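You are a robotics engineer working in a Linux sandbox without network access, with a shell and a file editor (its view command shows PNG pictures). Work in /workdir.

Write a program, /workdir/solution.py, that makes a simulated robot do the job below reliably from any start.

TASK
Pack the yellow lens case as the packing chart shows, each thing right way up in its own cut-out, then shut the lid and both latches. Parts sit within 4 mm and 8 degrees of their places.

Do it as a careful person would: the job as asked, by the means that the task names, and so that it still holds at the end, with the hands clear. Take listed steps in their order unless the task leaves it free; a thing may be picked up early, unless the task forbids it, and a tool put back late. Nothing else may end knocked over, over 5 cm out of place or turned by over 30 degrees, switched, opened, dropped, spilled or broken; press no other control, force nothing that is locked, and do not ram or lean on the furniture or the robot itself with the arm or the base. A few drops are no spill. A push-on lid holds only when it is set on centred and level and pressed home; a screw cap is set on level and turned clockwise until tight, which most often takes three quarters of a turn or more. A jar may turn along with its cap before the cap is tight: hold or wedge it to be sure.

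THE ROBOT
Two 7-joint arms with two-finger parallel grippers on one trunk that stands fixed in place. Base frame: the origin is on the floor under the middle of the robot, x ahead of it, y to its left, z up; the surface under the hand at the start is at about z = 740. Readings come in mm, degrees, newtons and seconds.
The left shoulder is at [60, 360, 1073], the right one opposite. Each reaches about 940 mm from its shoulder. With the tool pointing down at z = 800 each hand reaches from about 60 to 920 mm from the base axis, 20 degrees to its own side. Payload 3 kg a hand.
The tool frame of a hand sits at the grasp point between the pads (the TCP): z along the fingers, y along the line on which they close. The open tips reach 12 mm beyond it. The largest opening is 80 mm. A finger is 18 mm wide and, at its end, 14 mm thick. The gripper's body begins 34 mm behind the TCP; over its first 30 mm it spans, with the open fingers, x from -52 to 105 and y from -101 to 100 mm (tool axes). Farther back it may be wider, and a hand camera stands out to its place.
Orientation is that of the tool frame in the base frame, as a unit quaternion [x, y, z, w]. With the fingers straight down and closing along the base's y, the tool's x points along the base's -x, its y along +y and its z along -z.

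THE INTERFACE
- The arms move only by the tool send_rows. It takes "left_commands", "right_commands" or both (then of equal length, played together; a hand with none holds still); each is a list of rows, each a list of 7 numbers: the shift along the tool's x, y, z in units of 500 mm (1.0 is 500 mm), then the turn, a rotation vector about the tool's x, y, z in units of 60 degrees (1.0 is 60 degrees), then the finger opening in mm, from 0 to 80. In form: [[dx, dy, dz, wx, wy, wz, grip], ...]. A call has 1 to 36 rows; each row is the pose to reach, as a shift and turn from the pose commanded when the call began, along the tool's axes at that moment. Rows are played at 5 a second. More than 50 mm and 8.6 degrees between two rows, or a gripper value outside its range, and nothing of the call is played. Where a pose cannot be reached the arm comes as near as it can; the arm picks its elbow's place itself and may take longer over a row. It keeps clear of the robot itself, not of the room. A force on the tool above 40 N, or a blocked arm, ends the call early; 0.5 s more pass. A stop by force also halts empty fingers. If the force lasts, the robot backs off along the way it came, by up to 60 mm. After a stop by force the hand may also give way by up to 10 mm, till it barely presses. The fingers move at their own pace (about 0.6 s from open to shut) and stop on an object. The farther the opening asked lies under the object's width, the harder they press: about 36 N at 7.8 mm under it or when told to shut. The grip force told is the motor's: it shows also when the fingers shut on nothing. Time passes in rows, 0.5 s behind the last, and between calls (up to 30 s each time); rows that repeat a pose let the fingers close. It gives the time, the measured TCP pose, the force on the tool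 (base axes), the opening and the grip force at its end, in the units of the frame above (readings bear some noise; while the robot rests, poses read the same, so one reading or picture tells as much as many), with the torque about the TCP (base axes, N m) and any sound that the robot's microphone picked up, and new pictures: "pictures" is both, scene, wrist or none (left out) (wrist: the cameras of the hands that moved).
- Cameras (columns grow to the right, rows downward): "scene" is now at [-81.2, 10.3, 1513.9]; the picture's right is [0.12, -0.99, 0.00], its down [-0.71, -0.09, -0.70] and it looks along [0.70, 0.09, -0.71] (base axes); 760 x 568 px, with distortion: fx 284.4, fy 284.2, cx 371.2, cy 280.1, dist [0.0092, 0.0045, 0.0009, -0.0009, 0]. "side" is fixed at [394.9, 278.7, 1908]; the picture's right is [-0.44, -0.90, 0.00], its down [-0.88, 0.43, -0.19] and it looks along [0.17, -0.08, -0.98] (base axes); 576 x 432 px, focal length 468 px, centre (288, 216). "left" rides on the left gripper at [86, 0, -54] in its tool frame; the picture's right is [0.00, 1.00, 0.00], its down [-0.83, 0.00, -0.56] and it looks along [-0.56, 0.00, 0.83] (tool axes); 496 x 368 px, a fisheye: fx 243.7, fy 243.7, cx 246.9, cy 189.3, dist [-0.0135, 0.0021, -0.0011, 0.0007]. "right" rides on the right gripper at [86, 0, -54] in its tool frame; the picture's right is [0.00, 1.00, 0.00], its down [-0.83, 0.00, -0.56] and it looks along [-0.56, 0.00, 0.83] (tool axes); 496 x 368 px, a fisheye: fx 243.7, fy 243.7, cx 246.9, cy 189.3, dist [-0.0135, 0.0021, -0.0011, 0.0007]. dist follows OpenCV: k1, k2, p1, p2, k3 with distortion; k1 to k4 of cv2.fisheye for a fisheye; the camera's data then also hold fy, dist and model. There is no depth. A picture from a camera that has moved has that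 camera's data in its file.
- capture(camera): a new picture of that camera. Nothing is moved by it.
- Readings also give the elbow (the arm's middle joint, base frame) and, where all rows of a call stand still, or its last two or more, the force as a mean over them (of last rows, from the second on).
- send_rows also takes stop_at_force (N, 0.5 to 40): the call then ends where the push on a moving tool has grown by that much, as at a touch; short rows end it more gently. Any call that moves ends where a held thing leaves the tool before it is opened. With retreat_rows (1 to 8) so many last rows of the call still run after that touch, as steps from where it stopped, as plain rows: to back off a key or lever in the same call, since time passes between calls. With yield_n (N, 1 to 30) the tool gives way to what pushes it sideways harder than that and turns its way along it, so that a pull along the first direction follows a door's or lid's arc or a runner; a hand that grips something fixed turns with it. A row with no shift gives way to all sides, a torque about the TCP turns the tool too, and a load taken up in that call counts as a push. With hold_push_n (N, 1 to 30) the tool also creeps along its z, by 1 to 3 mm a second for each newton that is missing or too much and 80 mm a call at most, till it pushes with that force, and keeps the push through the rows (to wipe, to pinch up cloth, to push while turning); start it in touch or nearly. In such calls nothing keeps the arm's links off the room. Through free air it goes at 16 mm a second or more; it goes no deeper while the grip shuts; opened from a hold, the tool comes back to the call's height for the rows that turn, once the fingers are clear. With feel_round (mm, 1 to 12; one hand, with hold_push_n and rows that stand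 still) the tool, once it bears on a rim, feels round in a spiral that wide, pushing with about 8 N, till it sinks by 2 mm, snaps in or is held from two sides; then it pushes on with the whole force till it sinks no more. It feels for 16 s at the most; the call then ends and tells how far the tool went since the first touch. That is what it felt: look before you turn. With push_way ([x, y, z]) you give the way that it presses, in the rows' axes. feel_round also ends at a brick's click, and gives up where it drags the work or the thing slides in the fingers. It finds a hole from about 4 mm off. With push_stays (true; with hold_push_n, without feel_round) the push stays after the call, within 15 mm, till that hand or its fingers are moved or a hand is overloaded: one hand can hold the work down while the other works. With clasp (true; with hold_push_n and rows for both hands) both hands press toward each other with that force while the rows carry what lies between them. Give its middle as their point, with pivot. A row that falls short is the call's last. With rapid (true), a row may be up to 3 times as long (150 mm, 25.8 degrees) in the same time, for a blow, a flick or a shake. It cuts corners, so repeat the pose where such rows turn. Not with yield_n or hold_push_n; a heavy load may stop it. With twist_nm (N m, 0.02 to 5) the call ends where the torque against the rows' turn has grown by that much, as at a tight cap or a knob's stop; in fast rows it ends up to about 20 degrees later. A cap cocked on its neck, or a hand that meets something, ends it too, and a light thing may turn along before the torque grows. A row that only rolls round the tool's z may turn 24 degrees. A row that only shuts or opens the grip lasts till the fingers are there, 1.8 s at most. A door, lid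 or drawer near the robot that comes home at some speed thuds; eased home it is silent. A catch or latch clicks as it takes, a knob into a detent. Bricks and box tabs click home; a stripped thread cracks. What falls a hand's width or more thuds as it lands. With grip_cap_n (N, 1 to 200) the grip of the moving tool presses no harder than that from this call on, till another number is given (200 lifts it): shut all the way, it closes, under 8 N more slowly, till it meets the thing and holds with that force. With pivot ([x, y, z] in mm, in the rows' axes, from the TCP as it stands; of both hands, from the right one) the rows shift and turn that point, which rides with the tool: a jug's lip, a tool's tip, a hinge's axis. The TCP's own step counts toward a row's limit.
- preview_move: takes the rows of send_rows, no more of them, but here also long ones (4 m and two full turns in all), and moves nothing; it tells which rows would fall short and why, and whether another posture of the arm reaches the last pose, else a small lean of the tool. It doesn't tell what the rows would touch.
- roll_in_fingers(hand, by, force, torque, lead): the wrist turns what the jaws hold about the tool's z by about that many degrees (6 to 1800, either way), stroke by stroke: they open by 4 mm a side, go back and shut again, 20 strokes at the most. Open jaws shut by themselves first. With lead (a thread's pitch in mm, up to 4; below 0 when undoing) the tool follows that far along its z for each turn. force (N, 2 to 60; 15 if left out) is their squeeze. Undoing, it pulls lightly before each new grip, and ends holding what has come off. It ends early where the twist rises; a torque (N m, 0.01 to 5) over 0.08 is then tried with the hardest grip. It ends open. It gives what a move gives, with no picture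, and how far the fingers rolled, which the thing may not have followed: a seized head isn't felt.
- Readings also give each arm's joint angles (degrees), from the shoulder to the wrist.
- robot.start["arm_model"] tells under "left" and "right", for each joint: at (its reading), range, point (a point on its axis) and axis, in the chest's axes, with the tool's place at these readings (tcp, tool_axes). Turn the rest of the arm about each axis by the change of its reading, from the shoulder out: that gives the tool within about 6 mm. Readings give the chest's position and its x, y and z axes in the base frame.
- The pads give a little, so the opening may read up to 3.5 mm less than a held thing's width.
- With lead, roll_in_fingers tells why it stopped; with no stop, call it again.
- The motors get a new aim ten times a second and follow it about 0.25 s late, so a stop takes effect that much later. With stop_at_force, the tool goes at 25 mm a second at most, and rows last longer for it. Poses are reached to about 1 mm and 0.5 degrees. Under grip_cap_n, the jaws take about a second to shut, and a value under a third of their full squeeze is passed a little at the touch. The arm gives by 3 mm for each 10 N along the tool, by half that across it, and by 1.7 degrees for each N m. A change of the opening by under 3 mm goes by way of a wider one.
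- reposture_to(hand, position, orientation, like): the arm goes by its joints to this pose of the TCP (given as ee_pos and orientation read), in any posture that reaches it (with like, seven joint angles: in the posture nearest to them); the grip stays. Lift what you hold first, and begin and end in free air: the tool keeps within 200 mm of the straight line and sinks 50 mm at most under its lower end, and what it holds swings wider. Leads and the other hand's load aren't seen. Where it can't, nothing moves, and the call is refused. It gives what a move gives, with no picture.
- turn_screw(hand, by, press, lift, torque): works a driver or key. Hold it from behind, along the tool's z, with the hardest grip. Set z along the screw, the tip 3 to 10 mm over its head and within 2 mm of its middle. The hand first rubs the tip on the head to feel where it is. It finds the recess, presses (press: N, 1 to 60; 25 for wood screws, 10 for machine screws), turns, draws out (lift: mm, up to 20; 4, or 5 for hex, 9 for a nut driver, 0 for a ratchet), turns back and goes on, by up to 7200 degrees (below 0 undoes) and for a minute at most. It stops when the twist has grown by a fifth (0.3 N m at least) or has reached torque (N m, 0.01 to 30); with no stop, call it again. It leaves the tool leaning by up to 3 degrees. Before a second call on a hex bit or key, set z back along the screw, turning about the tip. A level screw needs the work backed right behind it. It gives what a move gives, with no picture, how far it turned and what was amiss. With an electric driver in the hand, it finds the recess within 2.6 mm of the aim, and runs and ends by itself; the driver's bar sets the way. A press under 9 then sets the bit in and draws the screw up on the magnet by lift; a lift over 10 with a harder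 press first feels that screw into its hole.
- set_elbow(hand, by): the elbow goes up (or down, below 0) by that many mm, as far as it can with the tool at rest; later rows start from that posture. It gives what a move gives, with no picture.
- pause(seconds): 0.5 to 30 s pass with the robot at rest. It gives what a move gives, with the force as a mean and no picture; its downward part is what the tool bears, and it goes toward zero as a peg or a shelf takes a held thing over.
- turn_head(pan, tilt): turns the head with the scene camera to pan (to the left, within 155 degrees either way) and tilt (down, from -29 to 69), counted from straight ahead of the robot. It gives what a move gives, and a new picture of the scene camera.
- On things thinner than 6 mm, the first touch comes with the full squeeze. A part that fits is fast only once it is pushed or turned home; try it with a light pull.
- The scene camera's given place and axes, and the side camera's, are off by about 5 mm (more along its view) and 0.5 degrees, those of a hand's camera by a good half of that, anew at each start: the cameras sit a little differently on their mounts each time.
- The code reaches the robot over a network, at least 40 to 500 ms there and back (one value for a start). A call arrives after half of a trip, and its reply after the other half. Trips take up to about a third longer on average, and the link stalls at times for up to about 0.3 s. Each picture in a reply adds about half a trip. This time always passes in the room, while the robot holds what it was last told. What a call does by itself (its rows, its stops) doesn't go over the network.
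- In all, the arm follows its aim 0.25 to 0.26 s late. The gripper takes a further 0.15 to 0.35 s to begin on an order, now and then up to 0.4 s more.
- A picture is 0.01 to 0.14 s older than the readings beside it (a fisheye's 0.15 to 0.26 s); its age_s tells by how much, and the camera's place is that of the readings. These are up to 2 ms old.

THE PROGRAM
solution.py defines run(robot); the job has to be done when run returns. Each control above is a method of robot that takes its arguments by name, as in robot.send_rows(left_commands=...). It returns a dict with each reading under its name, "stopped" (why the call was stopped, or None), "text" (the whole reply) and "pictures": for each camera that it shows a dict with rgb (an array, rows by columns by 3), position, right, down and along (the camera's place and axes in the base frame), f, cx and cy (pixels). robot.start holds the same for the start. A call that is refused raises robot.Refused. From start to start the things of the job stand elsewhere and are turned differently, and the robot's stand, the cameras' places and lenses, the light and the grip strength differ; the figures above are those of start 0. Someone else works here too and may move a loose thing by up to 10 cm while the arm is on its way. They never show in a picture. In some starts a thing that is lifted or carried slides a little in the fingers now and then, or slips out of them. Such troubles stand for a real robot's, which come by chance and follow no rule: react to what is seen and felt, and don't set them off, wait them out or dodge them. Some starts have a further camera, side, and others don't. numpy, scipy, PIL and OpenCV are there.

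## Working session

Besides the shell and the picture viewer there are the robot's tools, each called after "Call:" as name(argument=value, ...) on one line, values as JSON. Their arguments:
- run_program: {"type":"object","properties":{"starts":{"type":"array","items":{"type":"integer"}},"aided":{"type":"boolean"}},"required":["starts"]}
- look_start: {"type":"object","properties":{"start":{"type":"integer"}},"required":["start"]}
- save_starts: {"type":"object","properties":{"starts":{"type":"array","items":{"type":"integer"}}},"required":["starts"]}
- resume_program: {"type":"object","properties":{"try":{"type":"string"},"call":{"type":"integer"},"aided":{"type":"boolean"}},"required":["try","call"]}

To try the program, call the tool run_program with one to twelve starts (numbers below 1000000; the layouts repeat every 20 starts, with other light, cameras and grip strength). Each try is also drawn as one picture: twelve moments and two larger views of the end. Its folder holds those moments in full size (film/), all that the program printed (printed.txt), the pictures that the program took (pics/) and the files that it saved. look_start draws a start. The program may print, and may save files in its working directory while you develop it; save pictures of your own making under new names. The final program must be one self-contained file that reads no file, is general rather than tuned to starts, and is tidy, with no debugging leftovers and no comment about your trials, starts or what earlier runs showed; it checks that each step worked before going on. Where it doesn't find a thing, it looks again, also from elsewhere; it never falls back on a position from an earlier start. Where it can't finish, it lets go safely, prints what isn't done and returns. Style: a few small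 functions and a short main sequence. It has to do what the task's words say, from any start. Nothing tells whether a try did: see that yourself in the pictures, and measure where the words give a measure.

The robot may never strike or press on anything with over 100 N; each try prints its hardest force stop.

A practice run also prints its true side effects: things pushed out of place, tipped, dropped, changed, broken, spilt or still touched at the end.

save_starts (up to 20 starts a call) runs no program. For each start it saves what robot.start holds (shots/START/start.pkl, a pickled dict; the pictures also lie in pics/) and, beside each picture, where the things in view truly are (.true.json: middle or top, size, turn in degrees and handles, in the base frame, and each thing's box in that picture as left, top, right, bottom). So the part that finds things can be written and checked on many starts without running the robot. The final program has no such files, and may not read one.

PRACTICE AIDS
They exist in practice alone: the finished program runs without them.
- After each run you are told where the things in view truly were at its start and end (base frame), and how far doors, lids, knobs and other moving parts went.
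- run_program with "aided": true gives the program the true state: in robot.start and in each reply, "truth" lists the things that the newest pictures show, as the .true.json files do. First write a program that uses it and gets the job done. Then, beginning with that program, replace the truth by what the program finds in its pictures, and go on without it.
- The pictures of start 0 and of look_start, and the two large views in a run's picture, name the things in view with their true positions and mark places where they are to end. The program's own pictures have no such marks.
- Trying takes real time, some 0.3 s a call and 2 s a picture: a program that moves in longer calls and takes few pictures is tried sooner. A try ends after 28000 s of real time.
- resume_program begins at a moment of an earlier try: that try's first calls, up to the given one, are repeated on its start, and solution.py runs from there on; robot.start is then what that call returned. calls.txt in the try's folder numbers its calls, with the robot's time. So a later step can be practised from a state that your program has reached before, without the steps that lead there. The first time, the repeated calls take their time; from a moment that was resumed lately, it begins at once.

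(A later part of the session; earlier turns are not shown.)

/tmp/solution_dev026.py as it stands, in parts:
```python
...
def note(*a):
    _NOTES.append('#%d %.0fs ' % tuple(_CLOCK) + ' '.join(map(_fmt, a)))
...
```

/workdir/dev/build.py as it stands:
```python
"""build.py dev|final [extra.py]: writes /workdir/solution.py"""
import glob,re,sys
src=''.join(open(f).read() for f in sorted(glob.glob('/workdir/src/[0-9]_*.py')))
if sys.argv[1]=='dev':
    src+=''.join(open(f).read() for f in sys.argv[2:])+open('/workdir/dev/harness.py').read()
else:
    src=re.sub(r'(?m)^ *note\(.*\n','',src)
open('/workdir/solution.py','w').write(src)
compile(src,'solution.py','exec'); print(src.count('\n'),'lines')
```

```bash
cd /workdir && cat src/3_vision.py src/4_arm.py
```

```text
# ------------------------------------------------------------------------------------ vision

def colour_labels(rgb):
    """The picture balanced to its own white, and one colour label for each pixel."""
    image = cv2.GaussianBlur(rgb.astype(np.float32), (0, 0), 0.7)
    pixels = image[::3, ::3].reshape(-1, 3)
    pixels = pixels[(pixels.min(1) > 0.6 * pixels.max(1)) & (pixels.min(1) > 8)]
    bright = pixels.sum(1)
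    low, high = np.percentile(bright, (70, 95))
    image /= np.median(pixels[(bright >= low) & (bright <= high)], axis=0)
    hue, saturation, value = cv2.split(cv2.cvtColor(image, cv2.COLOR_RGB2HSV))
    tops, colours, least = map(np.array, zip(*HUES))
    band = np.searchsorted(tops, hue)
    plain = (saturation < least[band]) | (saturation * value < 0.09)
    return image, np.where(plain, np.where(value < 0.47, DARK, PALE), colours[band])


class View:
    """A picture with its camera. Mount is the camera's correction, shared by all its pictures."""

    def __init__(self, picture, mount, blinds=()):
        self.mount, self.blinds = mount, list(blinds)
        self.image, self.labels = colour_labels(picture["rgb"])
        self.told = frame(picture["position"])
        axes = np.array([picture["right"], picture["down"], picture["along"]]).T
        self.told[:3, :3] = Rotation.from_matrix(axes).as_matrix()
        self.fisheye = picture.get("model") == "fisheye"
        self.lens = np.array(picture.get("dist", np.zeros(5)), float)
        self.focal = np.array([picture["f"], picture.get("fy", picture["f"])])
        self.centre = np.array([picture["cx"], picture["cy"]])

    def pose(self, change=0.0):
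        mount = self.mount + change
        return self.told @ frame(mount[:3], mount[3:])

    def eye(self):
        return self.pose()[:3, 3]

    def pixels(self, points, change=0.0):
        local = apply(inverse(self.pose(change)), points)
        side, k = np.hypot(local[..., 0], local[..., 1]) + 1e-9, self.lens
        if self.fisheye:
            t = np.arctan2(side, local[..., 2])
            radius = t * (1 + t**2 * (k[0] + t**2 * (k[1] + t**2 * (k[2] + t**2 * k[3]))))
        else:
            t = side / np.maximum(local[..., 2], 1)
            radius = t * (1 + t**2 * (k[0] + t**2 * k[1]))
        return local[..., :2] * (radius / side)[..., None] * self.focal + self.centre

    def shows(self, points, solids):
        """The points' pixels, and which points are in the picture and not hidden."""
        pixels = self.pixels(points)
        shown = ((pixels > 3) & (pixels < np.array(self.labels.shape[::-1]) - 4)).all(-1)
        if self.fisheye:
            shown &= np.linalg.norm(pixels - self.centre, axis=-1) < 0.49 * self.labels.shape[1]
        if self.blinds or solids:
            shown[shown] = ~Solids(self.blinds + list(solids)).hide(points[shown], self.eye())
        return pixels, shown

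    def index(self, pixels):
        whole = np.clip(np.rint(pixels), 0, np.array(self.labels.shape[::-1]) - 1).astype(int)
        return whole[..., 1], whole[..., 0]

    def label_at(self, pixels):
        return self.labels[self.index(pixels)]

    def votes(self, colour, within, points, solids):
        """1 for the points that show within so many mm of this colour, -0.6 for those that show farther from it."""
        pixels, shown = self.shows(points, solids)
        away = cv2.distanceTransform((self.labels != colour).astype(np.uint8), cv2.DIST_L2, 3)[self.index(pixels)]
        return shown * np.where(away * np.linalg.norm(points - self.eye(), axis=1) < within * self.focal[0], 1, -0.6)

    def colour_at(self, pixels):
        where = [pixels[..., 1], pixels[..., 0]]
        return np.stack([map_coordinates(self.image[..., k], where, order=1, mode="nearest") for k in range(3)], -1)


def likeness(shape, poses, views, solids=(), most=160, backdrop=None):
    """How well the pictures' colours fit the shape at each pose (0 to 1), and how well it shows (0 to about 1).
    Parts that have the colours of their backdrop don't count as showing."""
    skin = shape.skin[(shape.skin[:, 6] != DARK | PALE)]
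    skin = skin[np.random.default_rng(0).permutation(len(skin))[:most]]
    colours = skin[:, 6].astype(int)
    groups = (colours[:, None] == np.unique(colours)).astype(float)
    glancing = np.where(colours & GLOSSY == GLOSSY, 0.45, 0.1)
    points, normals = apply(poses, skin[:, :3]), skin[:, 3:6] @ np.swapaxes(poses[:, :3, :3], 1, 2)
    seen, (right, total) = np.zeros(len(poses)), np.zeros((2, len(poses), groups.shape[1]))
    for view in views:
        ray = view.eye() - points
        pixels, shown = view.shows(points, solids)
        facing = np.maximum((unit(ray) * normals).sum(-1) - glancing, 0)
        weight = shown * facing * (view.focal[0] / np.linalg.norm(ray, axis=-1))
        labels = view.label_at(pixels)
        agrees = (labels & colours) > 0
        weight = weight * np.where(agrees | (labels <= DARK), 1, 0.5)
        right, total = right + (weight * agrees) @ groups, total + weight @ groups
        seen += (weight * (backdrop is None or colours & backdrop(points, view.eye()) == 0)).sum(1)
    share = np.sqrt(total) + 1e-9
    score = np.exp((np.log((right + 0.05) / (total + 0.5)) * share).sum(1) / share.sum(1))
    return score, seen / len(skin)


def outline(shape, eye):
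    """Points, tangents and inner colours of the edges that show from an eye in the shape's frame."""
    edges = shape.edges[(unit(eye - shape.edges[:, :3]) * shape.edges[:, 6:9]).sum(1) > 0.1]
    edges = edges[:, [0, 1, 2, 3, 4, 5, 9]]
    if shape.hull is not None:
        ahead = unit(-eye)
        right = unit(np.cross(ahead, (0.31, 0.53, 0.79)))
        rays = shape.hull - eye
        flat = np.c_[rays @ right, rays @ np.cross(right, ahead)] / (rays @ ahead)[:, None]
        corners = shape.hull[cv2.convexHull(flat.astype(np.float32), returnPoints=False)[:, 0]]
        sides = np.roll(corners, -1, 0) - corners
        lengths = np.linalg.norm(sides, axis=1)
        ends = np.cumsum(lengths)
        marks = np.arange(1, ends[-1], max(2, ends[-1] / 120))
        k = np.searchsorted(ends, marks)
        points = corners[k] + unit(sides[k]) * (marks - ends[k] + lengths[k])[:, None]
        colours = shape.skin[shape.tree.query(points)[1], 6]
        edges = np.vstack([edges, np.c_[points, unit(sides[k]), colours][colours != DARK | PALE]])
    return edges[:, :3], edges[:, 3:6], edges[:, 6].astype(int)


def match_edges(shape, pose, view, solids, reach):
    """Looks up to reach mm across each edge of the shape for that edge in the picture. Gives the edge
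    points, the pixels found for them, the edges' normals there, and how many were looked for."""
    points, tangents, colours = outline(shape, apply(inverse(pose), view.eye()))
    pixels, shown = view.shows(apply(pose, points), solids)
    points, tangents, colours, pixels = points[shown], tangents[shown], colours[shown, None], pixels[shown]
    along = unit(view.pixels(apply(pose, points + 0.1 * tangents)) - pixels)
    normals = np.c_[-along[:, 1], along[:, 0]]
    reach = np.clip(reach * view.focal[0] / np.linalg.norm(view.eye() - pose[:3, 3]), 2, 40)
    steps = np.arange(-np.ceil(reach) - 4, np.ceil(reach) + 4.1, 0.5)
    lines = pixels[:, None] + steps[:, None] * normals[:, None]
    seen, inside = view.colour_at(lines), (view.label_at(lines) & colours) > 0
    signal = np.where(colours == CUT_OUT, 22 * (0.6 * seen[..., 2] - seen[..., 0]), inside)
    summed = np.cumsum(signal, axis=1)
    fall = (2 * summed[:, 7:-8] - summed[:, 3:-12] - summed[:, 11:-4]) / 4
    best = (np.minimum(fall, 1 + 0.1 * fall) * np.exp(-0.5 * (steps[7:-8] / reach)**2)).argmax(1)
    row = np.arange(len(points))[:, None]
    near = 7 + best[:, None] + np.arange(-3, 4)
    slope = np.where(colours == CUT_OUT, np.maximum(-np.diff(signal, axis=1), 0),
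                     np.linalg.norm(np.diff(seen**2, axis=1), axis=-1))[row, near]**2
    offset = (slope * (steps[near] + 0.25)).sum(1) / (slope.sum(1) + 1e-12)
    found = fall[row[:, 0], best] > 0.55
    expected = found | (colours[:, 0] != PALE) & ~(inside.all(1) & (colours[:, 0] & DARK > 0))
    return points[found], (pixels + offset[:, None] * normals)[found], normals[found], expected.sum()


ON_TABLE, ANY_WAY = (30, 30, 1e-3, 1e-3, 1e-3, 30), (8, 8, 8, 15, 15, 15)
MOUNT_SLACK = (3, 3, 5, 0.4, 0.4, 0.4)


def fit(shape, pose, views, solids=(), slack=ON_TABLE, reaches=(8, 4, 2, 1), axes=np.eye(3), calibrate=False):
    """Moves the pose, within its slack along the axes, till the shape's edges lie on those in the
    pictures; it can correct the cameras' mounts as well. Gives the pose and the share of edges that fit."""
    mounts = list({id(v.mount): v.mount for v in views}.values()) if calibrate else []
    slot = {id(m): slice(6 * k + 6, 6 * k + 12) for k, m in enumerate(mounts)}
    stiffness = 1 / np.r_[slack, MOUNT_SLACK * len(mounts)]**2
    change, start = np.zeros(len(stiffness)), pose
    for reach in reaches:
        matches = [match_edges(shape, pose, view, solids, reach) for view in views]

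        def misses(state):
            moved = nudged(start, state, axes)
            return np.concatenate([
                ((v.pixels(apply(moved, points), state[slot[id(v.mount)]] if mounts else 0.0) - found) * normals).sum(1)
                for v, (points, found, normals, _) in zip(views, matches)])

        miss, step = misses(change), 0 * change
        slopes = np.stack([(misses(change + 0.01 * way) - miss) / 0.01 for way in np.eye(len(change))], 1)
        prior = np.concatenate([change[:6], *mounts])
        for scale in np.geomspace(max(reach, 1), max(reach / 4, 0.5), 6):
            weights = 0.5 / (1 + ((miss + slopes @ step) / scale)**2)**2
            step = -np.linalg.solve(slopes.T * weights @ slopes + np.diag(stiffness),
                                    slopes.T @ (weights * miss) + stiffness * prior)
        change[:6] += step[:6]
        for mount in mounts:
            mount += step[slot[id(mount)]]
        pose = nudged(start, change, axes)
    return pose, (np.abs(miss + slopes @ step) < 1.2).sum() / (sum(m[3] for m in matches) + 10)


def grid(low, high, step):
    """Level points from one corner to the other."""
    ticks = [np.arange(a, b + 1e-6, step) for a, b in zip(low[:2], high[:2])]
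    return np.stack(np.meshgrid(*ticks, [low[2]]), -1).reshape(-1, 3)


def scattered(rest, spots, yaws):
    """The resting pose, turned to each yaw and set down at each spot."""
    poses = np.repeat([frame(turn=Z * yaw) @ rest for yaw in yaws], len(spots), 0)
    poses[:, :3, 3] += np.tile(spots, (len(yaws), 1))
    return poses


def follow(shape, pose, views, solids=(), slack=ON_TABLE, **options):
    """The fitted pose and its quality, from 0 to 1."""
    if shape.round and abs(pose[2, 2]) > 0.99 and "axes" not in options:
        slack = (*slack[:5], 1e-3)
    pose, share = fit(shape, pose, views, solids, slack, **options)
    return pose, np.sqrt(share) * likeness(shape, pose[None], views, solids)[0][0]


def search(shape, poses, views, solids=(), slack=ON_TABLE, step=8, tries=4, flips=(UPRIGHT,),
           room=lambda points: True, backdrop=None):
    """Refines the likeliest of these poses, each also with these flips, as far as there is room for them.
    Gives the best one and its quality."""
    def weigh(poses, most):
        score, seen = np.hstack([likeness(shape, poses[k:k + 2000], views, solids, most, backdrop)
                                 for k in range(0, len(poses), 2000)])
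        likely = score > 0.2
        score[likely] *= room(apply(poses[likely], shape.core))
        return score * likely, seen / (seen + 0.02)

    chance, spread = np.random.default_rng(0), np.minimum(slack, (step,) * 3 + (10,) * 3)
    found, merits = [(None, 0.0)], np.prod(weigh(poses, 100), 0) if len(poses) else np.zeros(1)
    while len(found) <= tries * len(flips) and merits.max() > 0.25:
        pose = poses[merits.argmax()]
        merits[(np.linalg.norm((poses - pose)[:, :3, 3], axis=1) < 2.5 * step)
               & (np.abs((poses[:, :3, :3] * pose[:3, :3]).sum(1))[:, [0, 2]].min(1) > 0.83)] = 0
        for size in (1, 0.6, 0.6, 0.3, 0.3)[::1 if slack is ANY_WAY else 2]:
            changes = [0 * spread, *chance.normal(0, size * spread, (150, 6))]
            near = np.array([nudged(pose, change, np.eye(3)) for change in changes])
            pose = near[np.prod(weigh(near, 250), 0).argmax()]
        for flip in flips:
            fitted, quality = follow(shape, pose @ flip, views, solids, slack)
            (score,), (seen,) = weigh(fitted[None], 250)
            found.append((fitted, quality * np.sqrt(seen) * (score > 0)))
    return max(found, key=lambda pair: pair[1])


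def paleness(skin, views, solids, facing):
    """How near to white the pictures are at those skin points that face them at least this much."""
    seen = [np.zeros(0)]
    for view in views:
        pixels, shown = view.shows(skin[:, :3], solids)
        shown &= dot(unit(view.eye() - skin[:, :3]), skin[:, 3:6])[:, 0] > facing
        colours = view.colour_at(pixels[shown])
        seen.append(colours.min(1) / (colours.max(1) + 1e-3))
    return np.concatenate(seen)


def lettering_fit(shape, pose, views, solids, facing=0.25):
    """Above 0 if the pictures are paler than the body where the lettering belongs, below 0 if they are not."""
    if shape.lettering is None:
        return 0
    body, marks = (paleness(placed(pose, skin), views, solids, facing) for skin in (shape.skin, shape.lettering))
    return (marks - np.median(body) - 0.11).sum() if len(body) else 0


def read_top(shape, pose, views, solids):
    """Of the poses that have the same outline, the one that the lettering fits best."""
    poses = [pose @ frame(turn=Y * turn) for turn in range(0, 360, 90 if shape.size[0] == shape.size[2] else 180)]
    note("top", np.round([lettering_fit(shape, pose, views, solids) for pose in poses], 1).tolist())
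    return max(poses, key=lambda pose: lettering_fit(shape, pose, views, solids))


# -------------------------------------------------------------------------------------- arms

class Trouble(Exception):
    """A step did not go as planned."""


def tool(at, yaw=0.0, tilt=0.0):
    """Fingers down, closing along y, camera toward -x; then leaned away from the camera and turned."""
    return frame(at, Z * yaw) @ frame(turn=Y * (180 + tilt))


def yaw_of(pose):
    return np.degrees(np.arctan2(-pose[0, 1], pose[1, 1]))


PALM = np.vstack([rows_of(box_points(low, high, step), 3) for low, high, step in (
    ((-15, -101, -50), (15, 101, -34), 16), ((-22, -101, -100), (22, 101, -70), 26),
    ((-53, -17, -85), (-29, 17, -44), 21), ((-40, -88, -155), (40, 88, -120), 45))]
    + [[(92, 0, -66, 24), (60, 0, -80, 12), (0, 0, -120, 48), (0, 0, -207, 60), (0, 0, -250, 50)],
       [(0, y, -130, 36) for y in (-54, -30, 30, 54)]])
FINGER = np.array([(x, y, z) for x in (-9, -3, 3, 9) for y, z in (
    (0, 12), (7, 12), (14, 12), (14, 2), (14, -8), (20, -18), (26, -28), (0, 2), (0, -8), (6, -25))], float)
CAMERA = np.array([86, 0, -54])
UPPER_ARM, FOREARM = 326.6, 392.8
JOINTS_LOW, JOINTS_HIGH = (-100, -70, -1, 49, -95, 10, -195), (100, 88, 1, 167, 95, 160, 105)


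def corner_angle(a, b, opposite):
    return np.arccos(np.clip((a**2 + b**2 - opposite**2) / (2 * a * b), -1, 1))


def hand_balls(opening):
    finger = FINGER + Y * opening / 2
    return np.vstack([rows_of(finger, 0), rows_of(finger * (1, -1, 1), 0), PALM])


@dataclass
class Load:
    """A thing in the fingers, its pose in the tool's frame and its width between the pads."""
    thing: object
    held: np.ndarray
    width: float

    def points(self):
        return apply(self.held, self.thing.shape.surface)

    def solids(self, hand):
        return self.thing.shape.solids(hand @ self.held, 2)


class Arm:
    """One arm: where it can go, and the calls that take it there."""

    def __init__(self, robot, side):
        self.robot, self.side, self.sign = robot, side, 1 if side == "left" else -1
        self.reply = robot.start
        self.shoulder = (np.array(robot.start["chest position"])
                         + robot.start["arm_model"][side]["point"][0] @ np.array(robot.start["chest axes"]))
        self.aim, self.opening = self.pose(), min(80.0, self.reading("grip_width"))
        self.mount, self.load, self.retreat = np.zeros(6), None, []
        self.rest, self.fence = None, self.shoulder[None, :2] * (1, -1)

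    def reading(self, name):
        return self.reply[f"{self.side}_{name}"]

    def pose(self):
        return frame(self.reading("ee_pos"), Rotation.from_quat(self.reading("orientation")).as_rotvec(degrees=True))

    def posture(self, poses):
        """With the elbow straight up: which poses are in easy reach and clear of the fence (the other arm
        at rest), the joint angles, and balls round the forearm and the elbow."""
        ahead = poses[:, :3, 2]
        flange = poses[:, :3, 3] - 207 * ahead
        forearm = unit(unit(flange - self.shoulder) - 0.6 * Z)
        for _ in range(8):
            out = unit(forearm - dot(forearm, ahead) * ahead)
            wrist = flange - 88 * out
            span, level = np.linalg.norm(wrist - self.shoulder, axis=1, keepdims=True), unit(wrist - self.shoulder)
            dip = corner_angle(span, FOREARM, UPPER_ARM) + np.radians(12.1)
            forearm = level * np.cos(dip) - unit(Z - level[:, 2:] * level) * np.sin(dip)
        inward, across = self.sign * np.cross(ahead, out), self.sign * unit(np.cross(level, Z))
        lean = np.arccos(level[:, 2:]) - corner_angle(span, UPPER_ARM, FOREARM)
        joints = np.degrees(np.hstack([
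            -self.sign * np.arctan2(level[:, 1:2], level[:, :1]), lean, 0 * span,
            np.pi - corner_angle(UPPER_ARM, FOREARM, span),
            -self.sign * np.arctan2(dot(np.cross(across, inward), forearm), dot(across, inward)),
            np.arccos(dot(forearm, ahead)),
            np.arctan2(dot(poses[:, :3, 0], inward), -dot(poses[:, :3, 0], out))])) + (0, -14.6, 0, 26.7, 0, 0, 0)
        joints[:, 6] = (joints[:, 6] + 225) % 360 - 225
        clear = np.linalg.norm(flange[:, None, :2] - self.fence, axis=-1).min(1) > 200
        balls = [wrist + inward * aside - forearm * back
                 for aside, back in ((0, 0), (85, 0), (75, 80), (45, 170), (0, 270))]
        balls.append(self.shoulder + UPPER_ARM * (unit(level * (1, 1, 0)) * np.sin(lean) + Z * np.cos(lean)))
        return clear & ((joints > JOINTS_LOW) & (joints < JOINTS_HIGH)).all(1), joints, np.stack(balls, 1)

    def balls(self, poses, opening):
        """Middles and radii of balls that cover the hand and the forearm at each pose."""
        hand = hand_balls(opening)
        return (np.concatenate([apply(poses, hand[:, :3]), self.posture(poses)[2]], 1),
                np.r_[hand[:, 3], 62, 58, 52, 62, 72, 105])

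    def solids(self, pose):
        """The arm at this pose, for the other one to keep clear of."""
        middles, radii = self.balls(pose[None], 80)
        return [block(pose, (-25, -103, -100), (25, 103, -30)), block(pose, (-45, -92, -160), (45, 92, -100)),
                *[(frame(middle), (radius,) * 3, True) for middle, radius in zip(middles[0], radii) if radius > 20]]

    def line(self, keys, step=35.0, turn=8.0):
        """Poses along straight lines through the keys, turning the way that the last joint allows."""
        poses, twists = [keys[0]], self.posture(np.array(keys))[1][:, 6]
        for a, b, twist in zip(keys, keys[1:], self.sign * np.diff(twists)):
            yaw = twist + (yaw_of(b) - yaw_of(a) - twist + 180) % 360 - 180
            lean = turn_of(inverse(a) @ frame(turn=-Z * yaw) @ b)
            count = int(max(distance(a, b) / step, (abs(yaw) + np.linalg.norm(lean)) / turn) + 0.999) or 1
            for part in np.arange(1, count + 1) / count:
                poses.append(frame(turn=Z * yaw * part) @ a @ frame(turn=lean * part))
                poses[-1][:3, 3] = a[:3, 3] + part * (b[:3, 3] - a[:3, 3])
        return np.array(poses)

    def send(self, poses, **options):
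        """Plays the poses as rows. Gives the reason if the robot stopped early."""
        for first in range(0, len(poses), 36):
            steps = inverse(self.aim) @ np.array(poses[first:first + 36])
            rows = [[*map(float, s[:3, 3] / 500), *map(float, turn_of(s) / 60), float(self.opening)] for s in steps]
            self.reply = self.robot.send_rows(**{f"{self.side}_commands": rows}, **options)
            self.aim = self.pose() if "hold_push_n" in options else self.aim @ steps[-1]
            if self.reply["stopped"] or distance(self.aim, self.pose()) > 15:
                self.aim = self.pose()
                return self.reply["stopped"] or "it fell short"
        return None

    def move(self, *keys, step=35.0, turn=8.0, **options):
        stop = self.send([*self.line([self.aim, *keys], step, turn)[1:], keys[-1]], **options)
        if stop:
            raise Trouble(f"the {self.side} arm stopped: {stop}")

    def swing(self, keys):
        """Goes by the joints, which keeps the elbow up, in hops short enough to stay near the straight lines."""
        for key in keys:
            path = self.line([self.aim, key], 10, 3)
            steps = np.linalg.norm(np.diff(path[:, :3], axis=0), axis=1)
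            gone = np.cumsum(np.hypot(steps[:, 3] / 160, steps[:, 2] / 0.4))
            for pose in [*path[1:][np.searchsorted(gone, np.linspace(0, gone[-1], int(gone[-1]) + 2)[1:-1])], key]:
                self.hop(pose)

    def hop(self, pose):
        try:
            self.reply = self.robot.reposture_to(
                hand=self.side, position=pose[:3, 3].tolist(), like=self.posture(pose[None])[1][0].tolist(),
                orientation=Rotation.from_matrix(pose[:3, :3]).as_quat().tolist())
        except self.robot.Refused:
            return self.move(pose)
        self.aim = self.pose() if self.reply["stopped"] else pose
        if self.reply["stopped"]:
            raise Trouble(f"the {self.side} arm stopped: {self.reply['stopped']}")

    def feel(self, *keys, force=5.0, step=4.0):
        """Moves slowly and tells whether a touch ended the move."""
        return bool(self.send(self.line([self.aim, *keys], step, 2)[1:], stop_at_force=force))

    def press(self, poses, force, **options):
        """Plays the poses while the hand presses straight down."""
        self.send(poses, hold_push_n=force, push_way=(-self.aim[2, :3]).tolist(), **options)

    def settle(self, goal, within=0.8):
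        """Steers the aim till the measured pose is the goal."""
        for _ in range(3):
            miss = np.r_[(goal - self.pose())[:3, 3], turn_of(goal @ inverse(self.pose()))]
            if np.linalg.norm(miss * (1, 1, 0.3, 0.7, 0.7, 0.7)) < within:
                return
            self.send([nudged(self.aim, 0.75 * np.clip(miss, -4, 4), np.eye(3))])

    def grip(self, opening, **options):
        self.opening = opening
        self.send([self.aim] * (5 if opening == 0 else 3), **options)
        return self.reading("grip_width")

    def holds(self):
        return self.load is not None and self.reading("grip_width") > self.load.width - 8

    def look(self):
        pose, gap = self.pose(), self.reading("grip_width") / 2
        blinds = [block(pose, (-25, -103, -100), (19, 103, -33))]
        for side in (pose, pose @ frame(turn=Z * 180)):
            blinds += [block(side, (-11, gap - 0.5, -12), (11, gap + 16, 13.5)),
                       block(side, (-12, gap + 2, -40), (12, gap + 29, -8))]
        return View(self.robot.capture(camera=self.side)["pictures"][self.side], self.mount, blinds)
```

```bash
cd /workdir && cat src/5_scene.py
```

```text
# ------------------------------------------------------------------------------------- scene

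TABLE_HEIGHT, TABLE_LOW, TABLE_HIGH = 740, (-215, -600, -100), (490, 600, 0)
LEANING = [frame(turn=turn) for turn in ((0, 45, 0), (0, 135, 0), (45, 0, 0), (135, 0, 0))]


@dataclass(eq=False)
class Thing:
    """A row of the chart and what is known of that thing."""
    name: str
    shape: Shape
    colour: int
    floor: tuple
    turn: float
    hold: float
    pose: np.ndarray = None
    lost_at: np.ndarray = None
    packed: bool = False
    put_off: bool = False
    setbacks: int = 0

    def is_upright(self):
        return self.pose[2, 2] > 0.9

    def lose(self, near=None):
        """Forgets the thing's pose, and notes where to look for it first."""
        self.lost_at = self.pose if near is None else near
        self.pose, self.packed = None, False


class Scene:
    """Where the table, the case, the chart's board and the things were last seen."""

    def __init__(self):
        self.table = self.case = self.board = None
        self.lid, self.latched, self.holder = LID_OPEN, set(), []
        self.things = [Thing(*row) for row in CHART]

    def seat(self, thing):
        return self.case @ frame(thing.floor + Z * thing.shape.size[2] / 2, Z * thing.turn)

    def loose(self):
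        return [thing for thing in self.things if not thing.packed]

    def missing(self):
        return [thing for thing in self.loose() if thing.pose is None and not thing.put_off]

    def found(self):
        return [thing for thing in self.loose() if thing.pose is not None]

    def lid_solids(self):
        lid = self.case @ lid_frame(self.lid)
        return [block(lid, (-95, -140, RIM), (95, 140, LID_TOP)), block(lid, (-116, -30, 74), (-95, 30, 86))]

    def latch_solids(self):
        poses = [self.case @ latch_frame(side, 0 if side in self.latched else LATCH_OPEN) for side in LATCH_PIVOTS]
        return [block(pose, (-6, -18, -8), (8, 18, 62)) for pose in poses]

    def thing_solids(self, but=None, margin=3):
        poses = [(t, self.seat(t) if t.packed else t.pose) for t in self.things if t is not but]
        return [solid for thing, pose in poses if pose is not None for solid in thing.shape.solids(pose, margin)]

    def solids(self, but=None, margin=4, foam=FOAM):
        """All that stands on the table, with a margin round the things, so that none is taken for its twin."""
        board = [] if self.board is None else [block(self.board, (-150, -212, -150), (162, 212, 1))]
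        return [block(self.case, (-95, -140, 0), (95, 140, foam)), block(self.case, (95, -112, 52), (107, 112, 72)),
                *self.lid_solids(), *self.latch_solids(), *board, *self.thing_solids(but, margin)]

    def obstacles(self, but=None, foam=FOAM):
        """The same with the case's rim, the table and the walls beside and behind it."""
        rim = [block(self.case, low, high) for low, high in (
            ((-95, -140, 0), (-89, 140, RIM)), ((89, -140, 0), (95, 140, RIM)),
            ((-95, -140, 0), (95, -134, RIM)), ((-95, 134, 0), (95, 140, RIM)))]
        room = [block(self.table, (-400, -900, -100), TABLE_HIGH), block(self.table, (-600, 605, 0), (900, 900, 900)),
                block(self.table, (505, -900, 0), (900, 900, 900))]
        return Solids(self.solids(but, 0, foam) + rim + room + self.holder)

    def room_for(self, thing, on_case=False):
        """A test of whether there is room for each set of a thing's inner points: off the case or on it,
        even in an empty cut-out."""
        solids, into = self.obstacles(thing), inverse(self.case)
        hollows = Solids([solid for other in self.loose() for solid in other.shape.solids(self.seat(other), 3)])

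        def test(points):
            free = (solids.gaps(points[:, :, None]).min(0) > 0) | (hollows.gaps(points[:, :, None]).min(0) < 0)
            return (free.all(1) & ((np.abs(apply(into, points.mean(1))[:, :2]) < (102, 147)).all(1) == on_case)
                    & (apply(inverse(self.table), points.mean(1))[:, 0] > TABLE_LOW[0] - 5))
        return test

    def backdrop(self, points, eye):
        """The colours that show behind points over the case anyway: the foam's, and beside it any plain one."""
        rays, eye = (points - eye) @ self.case[:3, :3], apply(inverse(self.case), eye)
        behind = eye + rays * (FOAM - eye[2]) / rays[..., 2:]
        return np.where((np.abs(behind[..., :2]) < (88, 133)).all(-1), DARK, DARK | PALE)

    def looks(self, thing):
        """The thing's shape as it shows against what it lies on."""
        return self.height(thing.pose) > 50 and thing.shape.on_dark or thing.shape

    def height(self, pose):
        return pose[2, 3] - self.case[2, 3]

    def at_height(self, pose, height):
        return shifted(pose, Z * (height - self.height(pose)))

    def find_case(self, views):
        """Searches for the case, open or shut, near its last place if it has one. Tells whether it was found."""
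        first = self.case is None
        spots = (grid((300, -400, TABLE_HEIGHT), (900, 400), 20) if first
                 else self.case[:3, 3] + grid((-120, -120, 0), (120, 120), 15))
        poses = scattered(UPRIGHT, spots, range(-40, 41, 10))
        found = [(*search(shape, poses, views, step=16, tries=3), lid)
                 for shape, lid in ((CASE, LID_OPEN), (SHUT_CASE, 0))[:1 if first else 2]]
        pose, quality, lid = max(found, key=lambda option: option[1])
        note("findcase", quality, lid, np.round([f[1] for f in found], 2).tolist())
        if quality < (0.35 if first else 0.2):
            return False
        self.case, self.lid = pose, lid
        return True

    def follow_case(self, views):
        """Refits the case, which slides easily. Gives the quality of the fit."""
        shape, solids = (CASE, self.thing_solids() + self.lid_solids()) if self.lid else (SHUT_CASE, ())
        pose, quality = follow(shape, self.case, views, solids, (5, 5, 1e-3, 1e-3, 1e-3, 2), reaches=(5, 2, 1))
        note("case", quality, (pose - self.case)[:3, 3], turn_of(pose))
        if quality > 0.5 and (distance(pose, self.case) > 1.5 or abs(yaw_of(pose) - yaw_of(self.case)) > 0.7):
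            self.case = pose
        return quality

    def read_latches(self, views):
        """A latch that is up shows dark against the lid's front."""
        poses = np.array([self.case @ latch_frame(side, 0) @ frame((-2, 0, 34)) for side in LATCH_PIVOTS])
        note("latches", *likeness(LATCH, poses, views))
        self.latched = {side for side, score in zip(LATCH_PIVOTS, likeness(LATCH, poses, views)[0]) if score > 0.35}

    def find_board(self, views):
        poses = scattered(BOARD_REST, apply(self.table, grid((150, -450, 0), (450, 450), 15)), range(-20, 21, 10))
        pose, quality = search(BOARD, poses, views, self.solids(), step=12)
        self.board = pose if quality > 0.3 else None

    def seating(self, thing, views):
        """How well the thing shows to be right way up in its cut-out, or 0 if it is not."""
        seat, solids = self.seat(thing), self.solids(thing)
        pose, quality = follow(thing.shape, seat, views, solids, (2, 2, 6, 2, 2, 3), reaches=(6, 3, 1))
        note("seated", thing.name, quality, (pose - seat)[:3, 3], turn_of(inverse(seat) @ pose), float(lettering_fit(thing.shape, pose, views, solids, 0.7)))
        in_place = (np.abs(pose - seat)[:3, 3] < (4.5, 4.5, 9)).all() and angle_between(pose, seat) < 7
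        return quality * (quality > 0.45 and in_place and lettering_fit(thing.shape, pose, views, solids, 0.7) >= 0)

    def candidates(self, thing, views, spots, faces, step):
        """The thing with its middle at those spots where its colour shows, with each face's turn and each yaw."""
        solids = self.solids(thing)
        for colour, within in ((thing.colour, 18), (PALE, 36))[:2 if thing.colour == DARK else 1]:
            spots = spots[sum(view.votes(colour, within, spots, solids) for view in views) > 0]
        poses = [scattered(face, spots, thing.shape.yaws(face, step)) for face in faces]
        return np.random.default_rng(0).permutation(np.vstack(poses))[:40000]

    def find_resting(self, thing, views, face, near=None):
        """Searches the table, or just near a pose, for a thing with that face's turn. Gives pose and quality."""
        spots = apply(self.table, grid((*TABLE_LOW[:2], thing.shape.resting(face)[2, 3]), TABLE_HIGH, 8))
        if near is not None:
            spots = spots[np.linalg.norm(spots[:, :2] - near[:2, 3], axis=1) < 40]
        flips = [UPRIGHT] if abs(face[2, 2]) > 0.9 or thing.shape.lettering is not None else [UPRIGHT, UPSIDE_DOWN]
        room = self.room_for(thing)
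        poses = self.candidates(thing, views, spots[room(spots[:, None])], [face], 15)
        return search(thing.shape, poses, views, self.solids(thing), flips=flips, room=room)

    def find_standing(self, views):
        """Searches for the missing things as they stand upright, twice as they hide one another."""
        for thing in 2 * sorted(self.missing(), key=lambda t: (t.colour == DARK, -t.shape.size[1])):
            if thing.pose is None:
                pose, quality = self.find_resting(thing, views, UPRIGHT)
                note("find", thing.name, quality, None if pose is None else (pose - self.case)[:3, 3])
                thing.pose = pose if quality > 0.45 else None

    def find_leaning(self, thing, views, faces, on_case, near=None):
        """Searches on the case or round it, or just near a pose, for a thing at any slant. Gives pose and quality."""
        shape, room = on_case and thing.shape.on_dark or thing.shape, self.room_for(thing, on_case)
        around, reach = (self.case, np.array([150, 190])) if near is None else (near, np.array([24, 24]))
        spots = np.vstack([grid((*(around[:2, 3] - reach), self.case[2, 3] + up), around[:2, 3] + reach, 12)
                           for up in (range(54, 125, 14) if on_case else range(18, 75, 14))])
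        poses = self.candidates(thing, views, spots[room(spots[:, None])], faces, 30)
        found = [search(shape, poses, views, self.solids(thing), ANY_WAY, tries=8, flips=[UPRIGHT, UPSIDE_DOWN],
                        room=room, backdrop=self.backdrop if on_case else None)]
        last = thing.lost_at if near is None else near
        if last is not None and room(apply(last[None], shape.core))[0]:
            found.append(follow(shape, last, views, self.solids(thing), ANY_WAY))
        return max(found, key=lambda pair: pair[1])

    def find_anyhow(self, thing, views, least, near=None):
        """Searches for a thing that may lie any way up on the table, or on the case, or lean on something."""
        faces = FACES[:3 if thing.shape.round else 4]
        found = [self.find_resting(thing, views, face, near) for face in faces]
        for on_case in (True, False):
            if max(quality for _, quality in found) < 0.72:
                pose, quality = self.find_leaning(thing, views, faces + LEANING[:2 * len(faces) - 4], on_case, near)
                found.append((pose, quality - (0 if on_case else 0.05)))
        pose, quality = max(found, key=lambda pair: pair[1])
        note("anyhow", thing.name, quality, None if pose is None else (pose - self.case)[:3, 3], None if pose is None else pose[:3, 2], np.round([f[1] for f in found], 2).tolist())
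        thing.pose = read_top(thing.shape, pose, views, self.solids(thing)) if quality > least else None

    def follow_things(self, views):
        """Refits the loose things that show well, and forgets the places that they have left.
        A thing that has been looked for before is not given up so readily."""
        for thing in self.found():
            shape, solids = self.looks(thing), self.solids(thing)
            (score,), (seen,) = likeness(shape, thing.pose[None], views, solids)
            if seen > 0.12:
                pose, quality = follow(shape, thing.pose, views, solids)
                note("follow", thing.name, score, seen, quality, (pose - thing.pose)[:3, 3])
                if quality > 0.55:
                    thing.pose = pose
                elif score < 0.55 / (1 + thing.setbacks):
                    thing.lose()
                    thing.setbacks += 1
```

```bash
cd /workdir && cat src/7_plan.py
```

```text
# ---------------------------------------------------------------------------------- planning

HOVER, EDGE_ROOM = 112, 140
STANDING_TILTS = (0, 10, -10, 20, -20, 30, -30, 45, 60)
LYING_TILTS = (0, 30, 45, -45, 60, -60, 75, 90, 120, 135, 150, 180)


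@dataclass
class Way:
    """The tool's poses from a thing's place up into free air, and the fingers' opening there."""
    cost: float
    keys: list
    opening: float


@dataclass
class Plan:
    cost: float
    arm: Arm
    load: Load
    pick: Way
    place: Way
    places: list


def grasps(thing):
    """Ways to hold a thing, as (cost, width, the tool's pose in the thing's frame), plainest first.
    After a setback the order is stirred, so that the same grasp is not tried again and again."""
    shape, upright, found = thing.shape, thing.is_upright(), {}
    body, stir = Solids(shape.solids(UPRIGHT)), np.random.default_rng(thing.setbacks)
    sides = [UPRIGHT] + [frame(turn=Z * 90)] * (not shape.round) + [FLAT] * (not upright)
    for side in sides:
        along, across, height = np.abs(side[:3, :3].T) @ shape.size
        tilts = STANDING_TILTS if upright else LYING_TILTS
        hold = height - 3 if side is FLAT else thing.hold
        middle = max(14, min(hold, height / 2 + 8))
        levels = (hold, middle) if upright else (middle, hold - 3, height - middle, 7 if shape.round else 12)
        if shape.round and side is FLAT:
            tilts, levels = (0,), (height / 2, middle)
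        reach = 0 if shape.round else max(along / 2 - 10, 0 if upright else 17 - along / 2)
        shifts, backs = reach * np.array([0, -0.5, 0.5, -1, 1]), (0,) if upright else (0, 6)
        for tilt, level, shift, back in itertools.product(tilts if across < 77 else (), levels, shifts, backs):
            grasp = side @ tool((shift, 0, level - height / 2), 0, tilt) @ frame(-back * Z)
            if body.gaps(apply(grasp, PALM[:, :3])[None], PALM[:, 3]).min() > 0:
                cost = (abs(tilt) / 5 + abs(level - levels[0]) / 2 + abs(shift) / 2) / (1 if upright else 4) + back / 2
                cost += (side is not UPRIGHT) * across / 6 + stir.uniform(0, min(12, 5 * thing.setbacks))
                found[id(side), tilt, level, shift, back] = cost, across, grasp
    return sorted(found.values(), key=lambda option: option[0])


def stays_clear(gaps, margin):
    """Whether the gaps along a path keep this margin, or at least as much as they begin with."""
    gaps = np.maximum(gaps, -5)
    return (gaps > np.minimum(gaps[:, :1] - 0.5, margin)).all()


def best_way(scene, arm, load, poses, costs, openings, solids, limit, body=None):
    """The best of these poses for the tool to take or leave the load at, with a free way up from it.
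    The open fingers have to pass round the body, if one is given."""
    best, points = None, load.points()
    easy, joints, _ = arm.posture(poses)
    costs = costs + np.abs(joints[:, 6] + 20) / 50 + np.abs(joints[:, 4]) / 30 + np.maximum(22 - joints[:, 5], 0) / 4
    poses, costs = poses[easy & (costs < limit)], costs[easy & (costs < limit)]
    for extra, opening in enumerate(openings if len(poses) else ()):
        balls = arm.balls(poses, opening)
        gaps = solids.gaps(*balls).min(0)
        free = (gaps > 0.5) & (body is None or body.gaps(*balls).min(0) > -0.5)
        totals = costs + 3 * extra + 8 / (1 + np.maximum(gaps, 0) / 2)
        options = [(totals[k] + abs(slide) / 8, k, slide) for k in np.flatnonzero(free) for slide in (0, 45, -45)]
        for cost, k, slide in sorted(options)[:30]:
            if cost >= limit:
                break
            keys = [poses[k], shifted(poses[k], 3 * Z + slide * np.cross(poses[k, :3, 1], Z))][:2 if slide else 1]
            keys.append(shifted(keys[-1], Z * (scene.case[2, 3] + HOVER - apply(keys[-1], points)[:, 2].min())))
            path = arm.line(keys, 12)
            if (arm.posture(path)[0].all() and solids.gaps(*arm.balls(path, opening)).min() > 0.5
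                    and stays_clear(solids.gaps(apply(path, points)), 2)
                    and stays_clear(Solids(load.solids(poses[k])).gaps(apply(path, PALM[:, :3]), PALM[:, 3]), -2)):
                best, limit = Way(cost, keys, opening), cost
    return best


def release_poses(scene, load, places):
    """The tool's poses that have the load at one of the places or, with none, in its cut-out."""
    goals = np.array(places or [scene.seat(load.thing)])[:, None] @ load.thing.shape.spins
    return (goals @ inverse(load.held)).reshape(-1, 4, 4)


def way_down(scene, arm, load, places, solids, limit=60):
    """Where to let go of the load: at one of the places or, with none, in its cut-out as deep as the fingers allow."""
    poses = release_poses(scene, load, places)
    poses = poses[poses[:, 2, 2] < 0.1]
    if not len(poses):
        return None
    drops = [0] if places else [drop for drop in (0, 4, 9, 13) if load.thing.floor[2] + drop < FOAM]
    poses, drops = np.tile(poses, (len(drops), 1, 1)), np.repeat(drops, len(poses))
    poses[:, 2, 3] += drops
    return best_way(scene, arm, load, poses, drops / 2, [min(80, load.width + 6)], solids, limit)


def way_up(scene, arm, keys):
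    """The keys for lifting the load. Near the table's front edge they lead in over the table, if there is room."""
    short = TABLE_LOW[0] + EDGE_ROOM - apply(inverse(scene.table), keys[-1][:3, 3])[0]
    solids = scene.obstacles(arm.load.thing)
    for part, aside in itertools.product((1, 0.7, 0.4), (0, 0.6, -0.6)) if short > 30 else ():
        lift = [*keys[:-1], shifted(keys[-2], 20 * Z), shifted(keys[-1], short * part * (X + aside * Y))]
        path = arm.line(lift, 12)
        if (arm.posture(path)[0].all() and stays_clear(solids.gaps(*arm.balls(path, arm.load.width)), 15)
                and stays_clear(solids.gaps(apply(path, arm.load.points())), 15)):
            return lift[1:]
    return keys[1:]


def reach_across(scene, arm, pose):
    """A cost for reaching to the other arm's side of the table."""
    across = max(0, -arm.sign * (pose - scene.table)[1, 3])
    return across / 15 if across < 250 else np.inf


def approaches(thing, grasp, width):
    """The tool's poses for a grasp, and their costs. Where room is short, the hand may come in askew
    or turned, so that the fingers bring the thing into line."""
    poses = thing.pose @ thing.shape.spins @ grasp
    askews = (0, 8, -8, 40, -40)[:5 if not thing.shape.round and 0.45 < abs(poses[0, 2, 1]) < 0.85 else 3]
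    costs = np.repeat(np.abs(askews)**0.5 * 2.5, len(poses))
    poses = np.vstack([poses @ frame(turn=X * askew) for askew in askews])
    kept = (np.abs(poses[:, 2, 1]) < 0.6) & (poses[:, 2, 2] < -0.3)
    poses, costs = poses[kept], (costs + 6 * (1 + poses[:, 2, 2]) + 30 * np.abs(poses[:, 2, 1]))[kept]
    if not thing.is_upright() and width < 62:
        turned = np.vstack([frame(turn=Z * yaw) @ poses for yaw in (0, 20, -20)])
        turned[:, :, 3] = np.tile(poses[:, :, 3], (3, 1))
        poses, costs = turned, np.r_[costs, costs + 12, costs + 12]
    return poses, costs


def plan_move(scene, thing, places, arms, limit=60, like=None):
    """The best arm and grasp to take the thing to one of the places or, with none, to its cut-out.
    If it can, it keeps to a pose like the given one."""
    best, solids, body = None, scene.obstacles(thing), Solids(thing.shape.solids(thing.pose))
    for cost, width, grasp in grasps(thing):
        if cost >= limit:
            break
        poses, costs = approaches(thing, grasp, width)
        costs += 0 if like is None else 3 * (np.abs(poses - like)[:, :3, :3].max((1, 2)) > 0.12)
        load, openings = Load(thing, inverse(grasp), width), [min(80, width + 22), min(80, width + 10)]
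        for arm in arms if len(poses) else ():
            base = cost + reach_across(scene, arm, thing.pose)
            pick = best_way(scene, arm, load, poses, costs, openings, solids, limit - base, body)
            place = pick and way_down(scene, arm, load, places, solids, limit - base - pick.cost)
            if place:
                limit = base + pick.cost + place.cost
                best = Plan(limit, arm, load, pick, place, places)
    return best


def free_spots(scene, thing, near):
    """Spots on the table with room round them, best first."""
    spots = apply(scene.table, grid((-140, -400, 0), (60, 400), 40))
    room = Solids(scene.solids(thing)).gaps((spots + 55 * Z)[:, None] + np.array([0 * Z, -30 * Z])).min(0)
    return spots[np.argsort(np.linalg.norm(spots - (near + scene.case)[:3, 3] / 2, axis=1) / 4 - np.minimum(room, 130))]


def free_places(scene, arms, thing, face, onward, near):
    """A few free places on the table, with that face's turn, from which the thing can go straight to one of the
    onward places or, with none, to its cut-out."""
    places, stood = [], thing.pose
    for spot in free_spots(scene, thing, near)[:12]:
        for pose in scattered(thing.shape.resting(face), [spot], thing.shape.yaws(face, 45)):
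            thing.pose = pose
            places += [pose] if plan_move(scene, thing, onward, arms, 25 if face is UPRIGHT else 40) else []
        if len(places) >= 6:
            break
    thing.pose = stood
    return places


def restand_planners(scene, arms, thing):
    """Planners for bringing a thing to a free place: upright, or else as few quarter turns from it as can be."""
    onward, faces = [], [UPRIGHT, ON_EDGE, FLAT][:1 if thing.is_upright() else 2 if thing.shape.round else 3]
    for face in faces + [UPSIDE_DOWN] * int(thing.pose[2, 2] < -0.5):
        places = free_places(scene, arms, thing, face, onward, thing.pose)
        onward = onward + places
        if places:
            yield partial(plan_move, scene, thing, places)


def dragged(pose, spot, stroke):
    """The shift and turn of a thing that is drawn along by a spot on its top, so that its far end trails."""
    lever = (spot - pose[:3, 3]) * (1, 1, 0)
    angle = np.arctan2(np.cross(lever, stroke)[2], lever @ stroke)
    rest = 2 * np.arctan(np.tan(angle / 2) * np.exp(-np.linalg.norm(stroke) * np.linalg.norm(lever) / 2500))
    return frame(spot + stroke, Z * np.degrees(angle - rest)) @ frame(-spot)


def drag_options(scene, thing, arms):
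    """Strokes for a thing as (merit, spot on its top, stroke, the thing's motion). The merit is in the room,
    the reach and the free grasps at the end. A round thing that lies slides along its axis, but rolls across
    it for a short way only."""
    points, axis = apply(thing.pose, thing.shape.surface), unit((thing.pose[:3, 2] + 1e-3) * (1, 1, 0))
    top, solids = points[points[:, 2] > points[:, 2].max() - 2], Solids(scene.solids(thing))
    chance = np.random.default_rng(thing.setbacks)
    palms = apply(np.vstack([approaches(thing, grasp, width)[0] for _, width, grasp in grasps(thing)]), PALM[:, :3])
    palms = chance.permutation(palms[(palms[..., 2] - PALM[:, 3]).min(1) > scene.case[2, 3]])[:100]
    ways = spokes(16, 0) @ np.array([axis, np.cross(Z, axis), Z])
    for way, length in itertools.product(ways, (30, 60, 100, 150, 220)):
        stroke = way * length
        roll = (stroke - dot(stroke, axis) * axis) * (thing.shape.round and abs(thing.pose[2, 2]) < 0.7)
        farthest = {(top @ side).argmax() for side in (way, np.cross(Z, way), np.cross(way, Z))}
        ends = [0.25 * top.mean(0) + 0.75 * top[k] for k in farthest]
        for spot in [top.mean(0) - roll / 4] + ends * (not thing.shape.round) if np.linalg.norm(roll) < 31 else ():
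            motion = dragged(thing.pose, spot, stroke - roll / 2)
            end = apply(motion, thing.pose[:3, 3])
            x, y, _ = apply(inverse(scene.table), end)
            room = solids.gaps(end + np.array([[0 * Z, 30 * Z, 60 * Z]])).min()
            free = (solids.gaps(apply(motion, palms.reshape(-1, 3)).reshape(palms.shape), PALM[:, 3]).min(0) > 0).sum()
            reach = min(np.linalg.norm(end - arm.shoulder) for arm in arms)
            outside = max((-140 - x) / 2, abs(y) - 400, reach - 860, 0)
            merit = min(room, 120) / 2 + 10 * free**0.5 - length / 8 - outside
            if x > -180:
                yield merit + chance.uniform(0, 2 * thing.setbacks), spot, stroke, motion


def plan_drag(scene, thing, arms, limit=60):
    """An arm and the tool's poses for a stroke that draws a hemmed-in thing by its top into the open."""
    solids, points = scene.obstacles(thing), apply(thing.pose, thing.shape.surface)
    for _, spot, stroke, motion in sorted(drag_options(scene, thing, arms), key=lambda option: -option[0])[:120]:
        gaps = solids.gaps(points + np.linspace(0, 1, 15)[:, None, None] * (apply(motion, points) - points)).clip(-5)
        if not (gaps > np.minimum(gaps[:, :1] - 1, 3)).all():
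            continue
        tilts = [tilt for tilt in (0, -20, 20, -40, 40) if abs(tilt) < limit]
        nearest_first = arms[::1 if (spot + stroke)[1] > scene.table[1, 3] else -1]
        for tilt, arm, yaw in itertools.product(tilts, nearest_first, range(0, 360, 15)):
            start = tool(spot, yaw, tilt) @ frame(-12 * Z)
            keys = [scene.at_height(start, HOVER + 40), start, shifted(start, stroke)]
            keys.append(scene.at_height(keys[-1], HOVER + 40))
            if (reach_across(scene, arm, keys[2]) < 20 and arm.posture(np.array(keys))[0].all()
                    and solids.gaps(*arm.balls(arm.line(keys, 15), 0)).min() > 1):
                return arm, keys
    return None


def detour(scene, pose, height, front=1e3, side=1e3):
    """The pose raised to this height, and then drawn back to these bounds ahead of the case and beside it."""
    raised, (x, y, _) = scene.at_height(pose, max(height, scene.height(pose))), (pose - scene.case)[:3, 3]
    return raised, shifted(raised, (min(0, front - x), np.clip(y, -side, side) - y, 0))


def fault(arm, keys, solids):
    """How far a way through these key poses comes too near to the solids or leaves the arm's easy reach."""
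    path = arm.line(keys, 25)
    gaps = solids.gaps(*arm.balls(path, arm.reading("grip_width")))
    if arm.load:
        gaps = np.minimum(gaps, solids.gaps(apply(path, arm.load.points())))
    ends, least = gaps[:, [0, -1]].min(1) - 2, gaps.min(1)
    easy, joints, _ = arm.posture(path)
    return ((np.minimum(ends, 23) - least).clip(0).max() + 10 * (np.minimum(ends, 2) - least).clip(0).max()
            + (~easy).sum() / 2 + 5 * (joints[:, 3] < 32).sum())


def route(scene, arm, goal, solids):
    """Key poses of a free way to the goal: straight, over the top, round the front or away from the wall,
    and if need be with a step aside at both ends."""
    def aside(pose):
        steps = [shifted(pose, 60 * way) for way in spokes(8, 0)]
        return min(steps, key=lambda step: fault(arm, [pose, step, detour(scene, step, 340)[0]], solids))

    def ways(start, end):
        just_over = max(scene.height(start), scene.height(end)) + 12
        for bounds in itertools.product((0, just_over, 230, 340), (1e3, 0, -110), (1e3, 330)):
            keys = [arm.aim, start, *detour(scene, start, *bounds), *detour(scene, end, *bounds)[::-1], end, goal]
            yield [key for key, last in zip(keys, [None] + keys) if last is None or not np.allclose(key, last)]

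    def cost(keys):
        return 30 * fault(arm, keys, solids) + len(arm.line(keys, 25, 90)) + 3 * len(keys)

    keys = [arm.aim, goal]
    if fault(arm, keys, solids):
        keys = min(ways(arm.aim, goal), key=cost)
    if fault(arm, keys, solids) > 10:
        start, end = aside(arm.aim), aside(goal)
        keys = min([keys, *ways(start, goal), *ways(arm.aim, end), *ways(start, end)], key=cost)
    if fault(arm, keys, solids) > 20:
        raise Trouble(f"no free way for the {arm.side} arm")
    return keys[1:] or [goal]
```

```bash
cd /workdir && python3 dev/build.py final && grep -c "note(" solution.py; awk 'length>120' solution.py | wc -l; diff solution.py dev/solution_final030.py; md5sum solution.py; cp solution.py dev/solution_final035.py; python3 -c "import solution"; python3 -m pyflakes solution.py 2>&1 | head
```

```text
1831 lines
0
0
1488,1490c1488,1490
< def check_load(scene, arm, over_foam=True):
<     """Looks at the held thing, which may have slid along the pads or turned on them. Against the dark foam it shows
<     less well, so a turn needs more proof there. Tells whether the case shows in its place."""
---
> def check_load(scene, arm):
>     """Looks at the held thing, which may have slid along the pads or turned on them.
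>     Tells whether the case shows in its place."""
1497c1497
<     seen, quality = turned if sunk[1] < min(0.4 if over_foam else 0.55, turned[1] - 0.15) else sunk
---
>     seen, quality = turned if sunk[1] < min(0.55, turned[1] - 0.15) else sunk
1514c1514
<     if not check_load(scene, arm, over_foam=not places) and not places:
---
>     if not check_load(scene, arm) and not places:
eb246587fcc08138f82778d95879df21  solution.py
python3.13: No module named pyflakes
```

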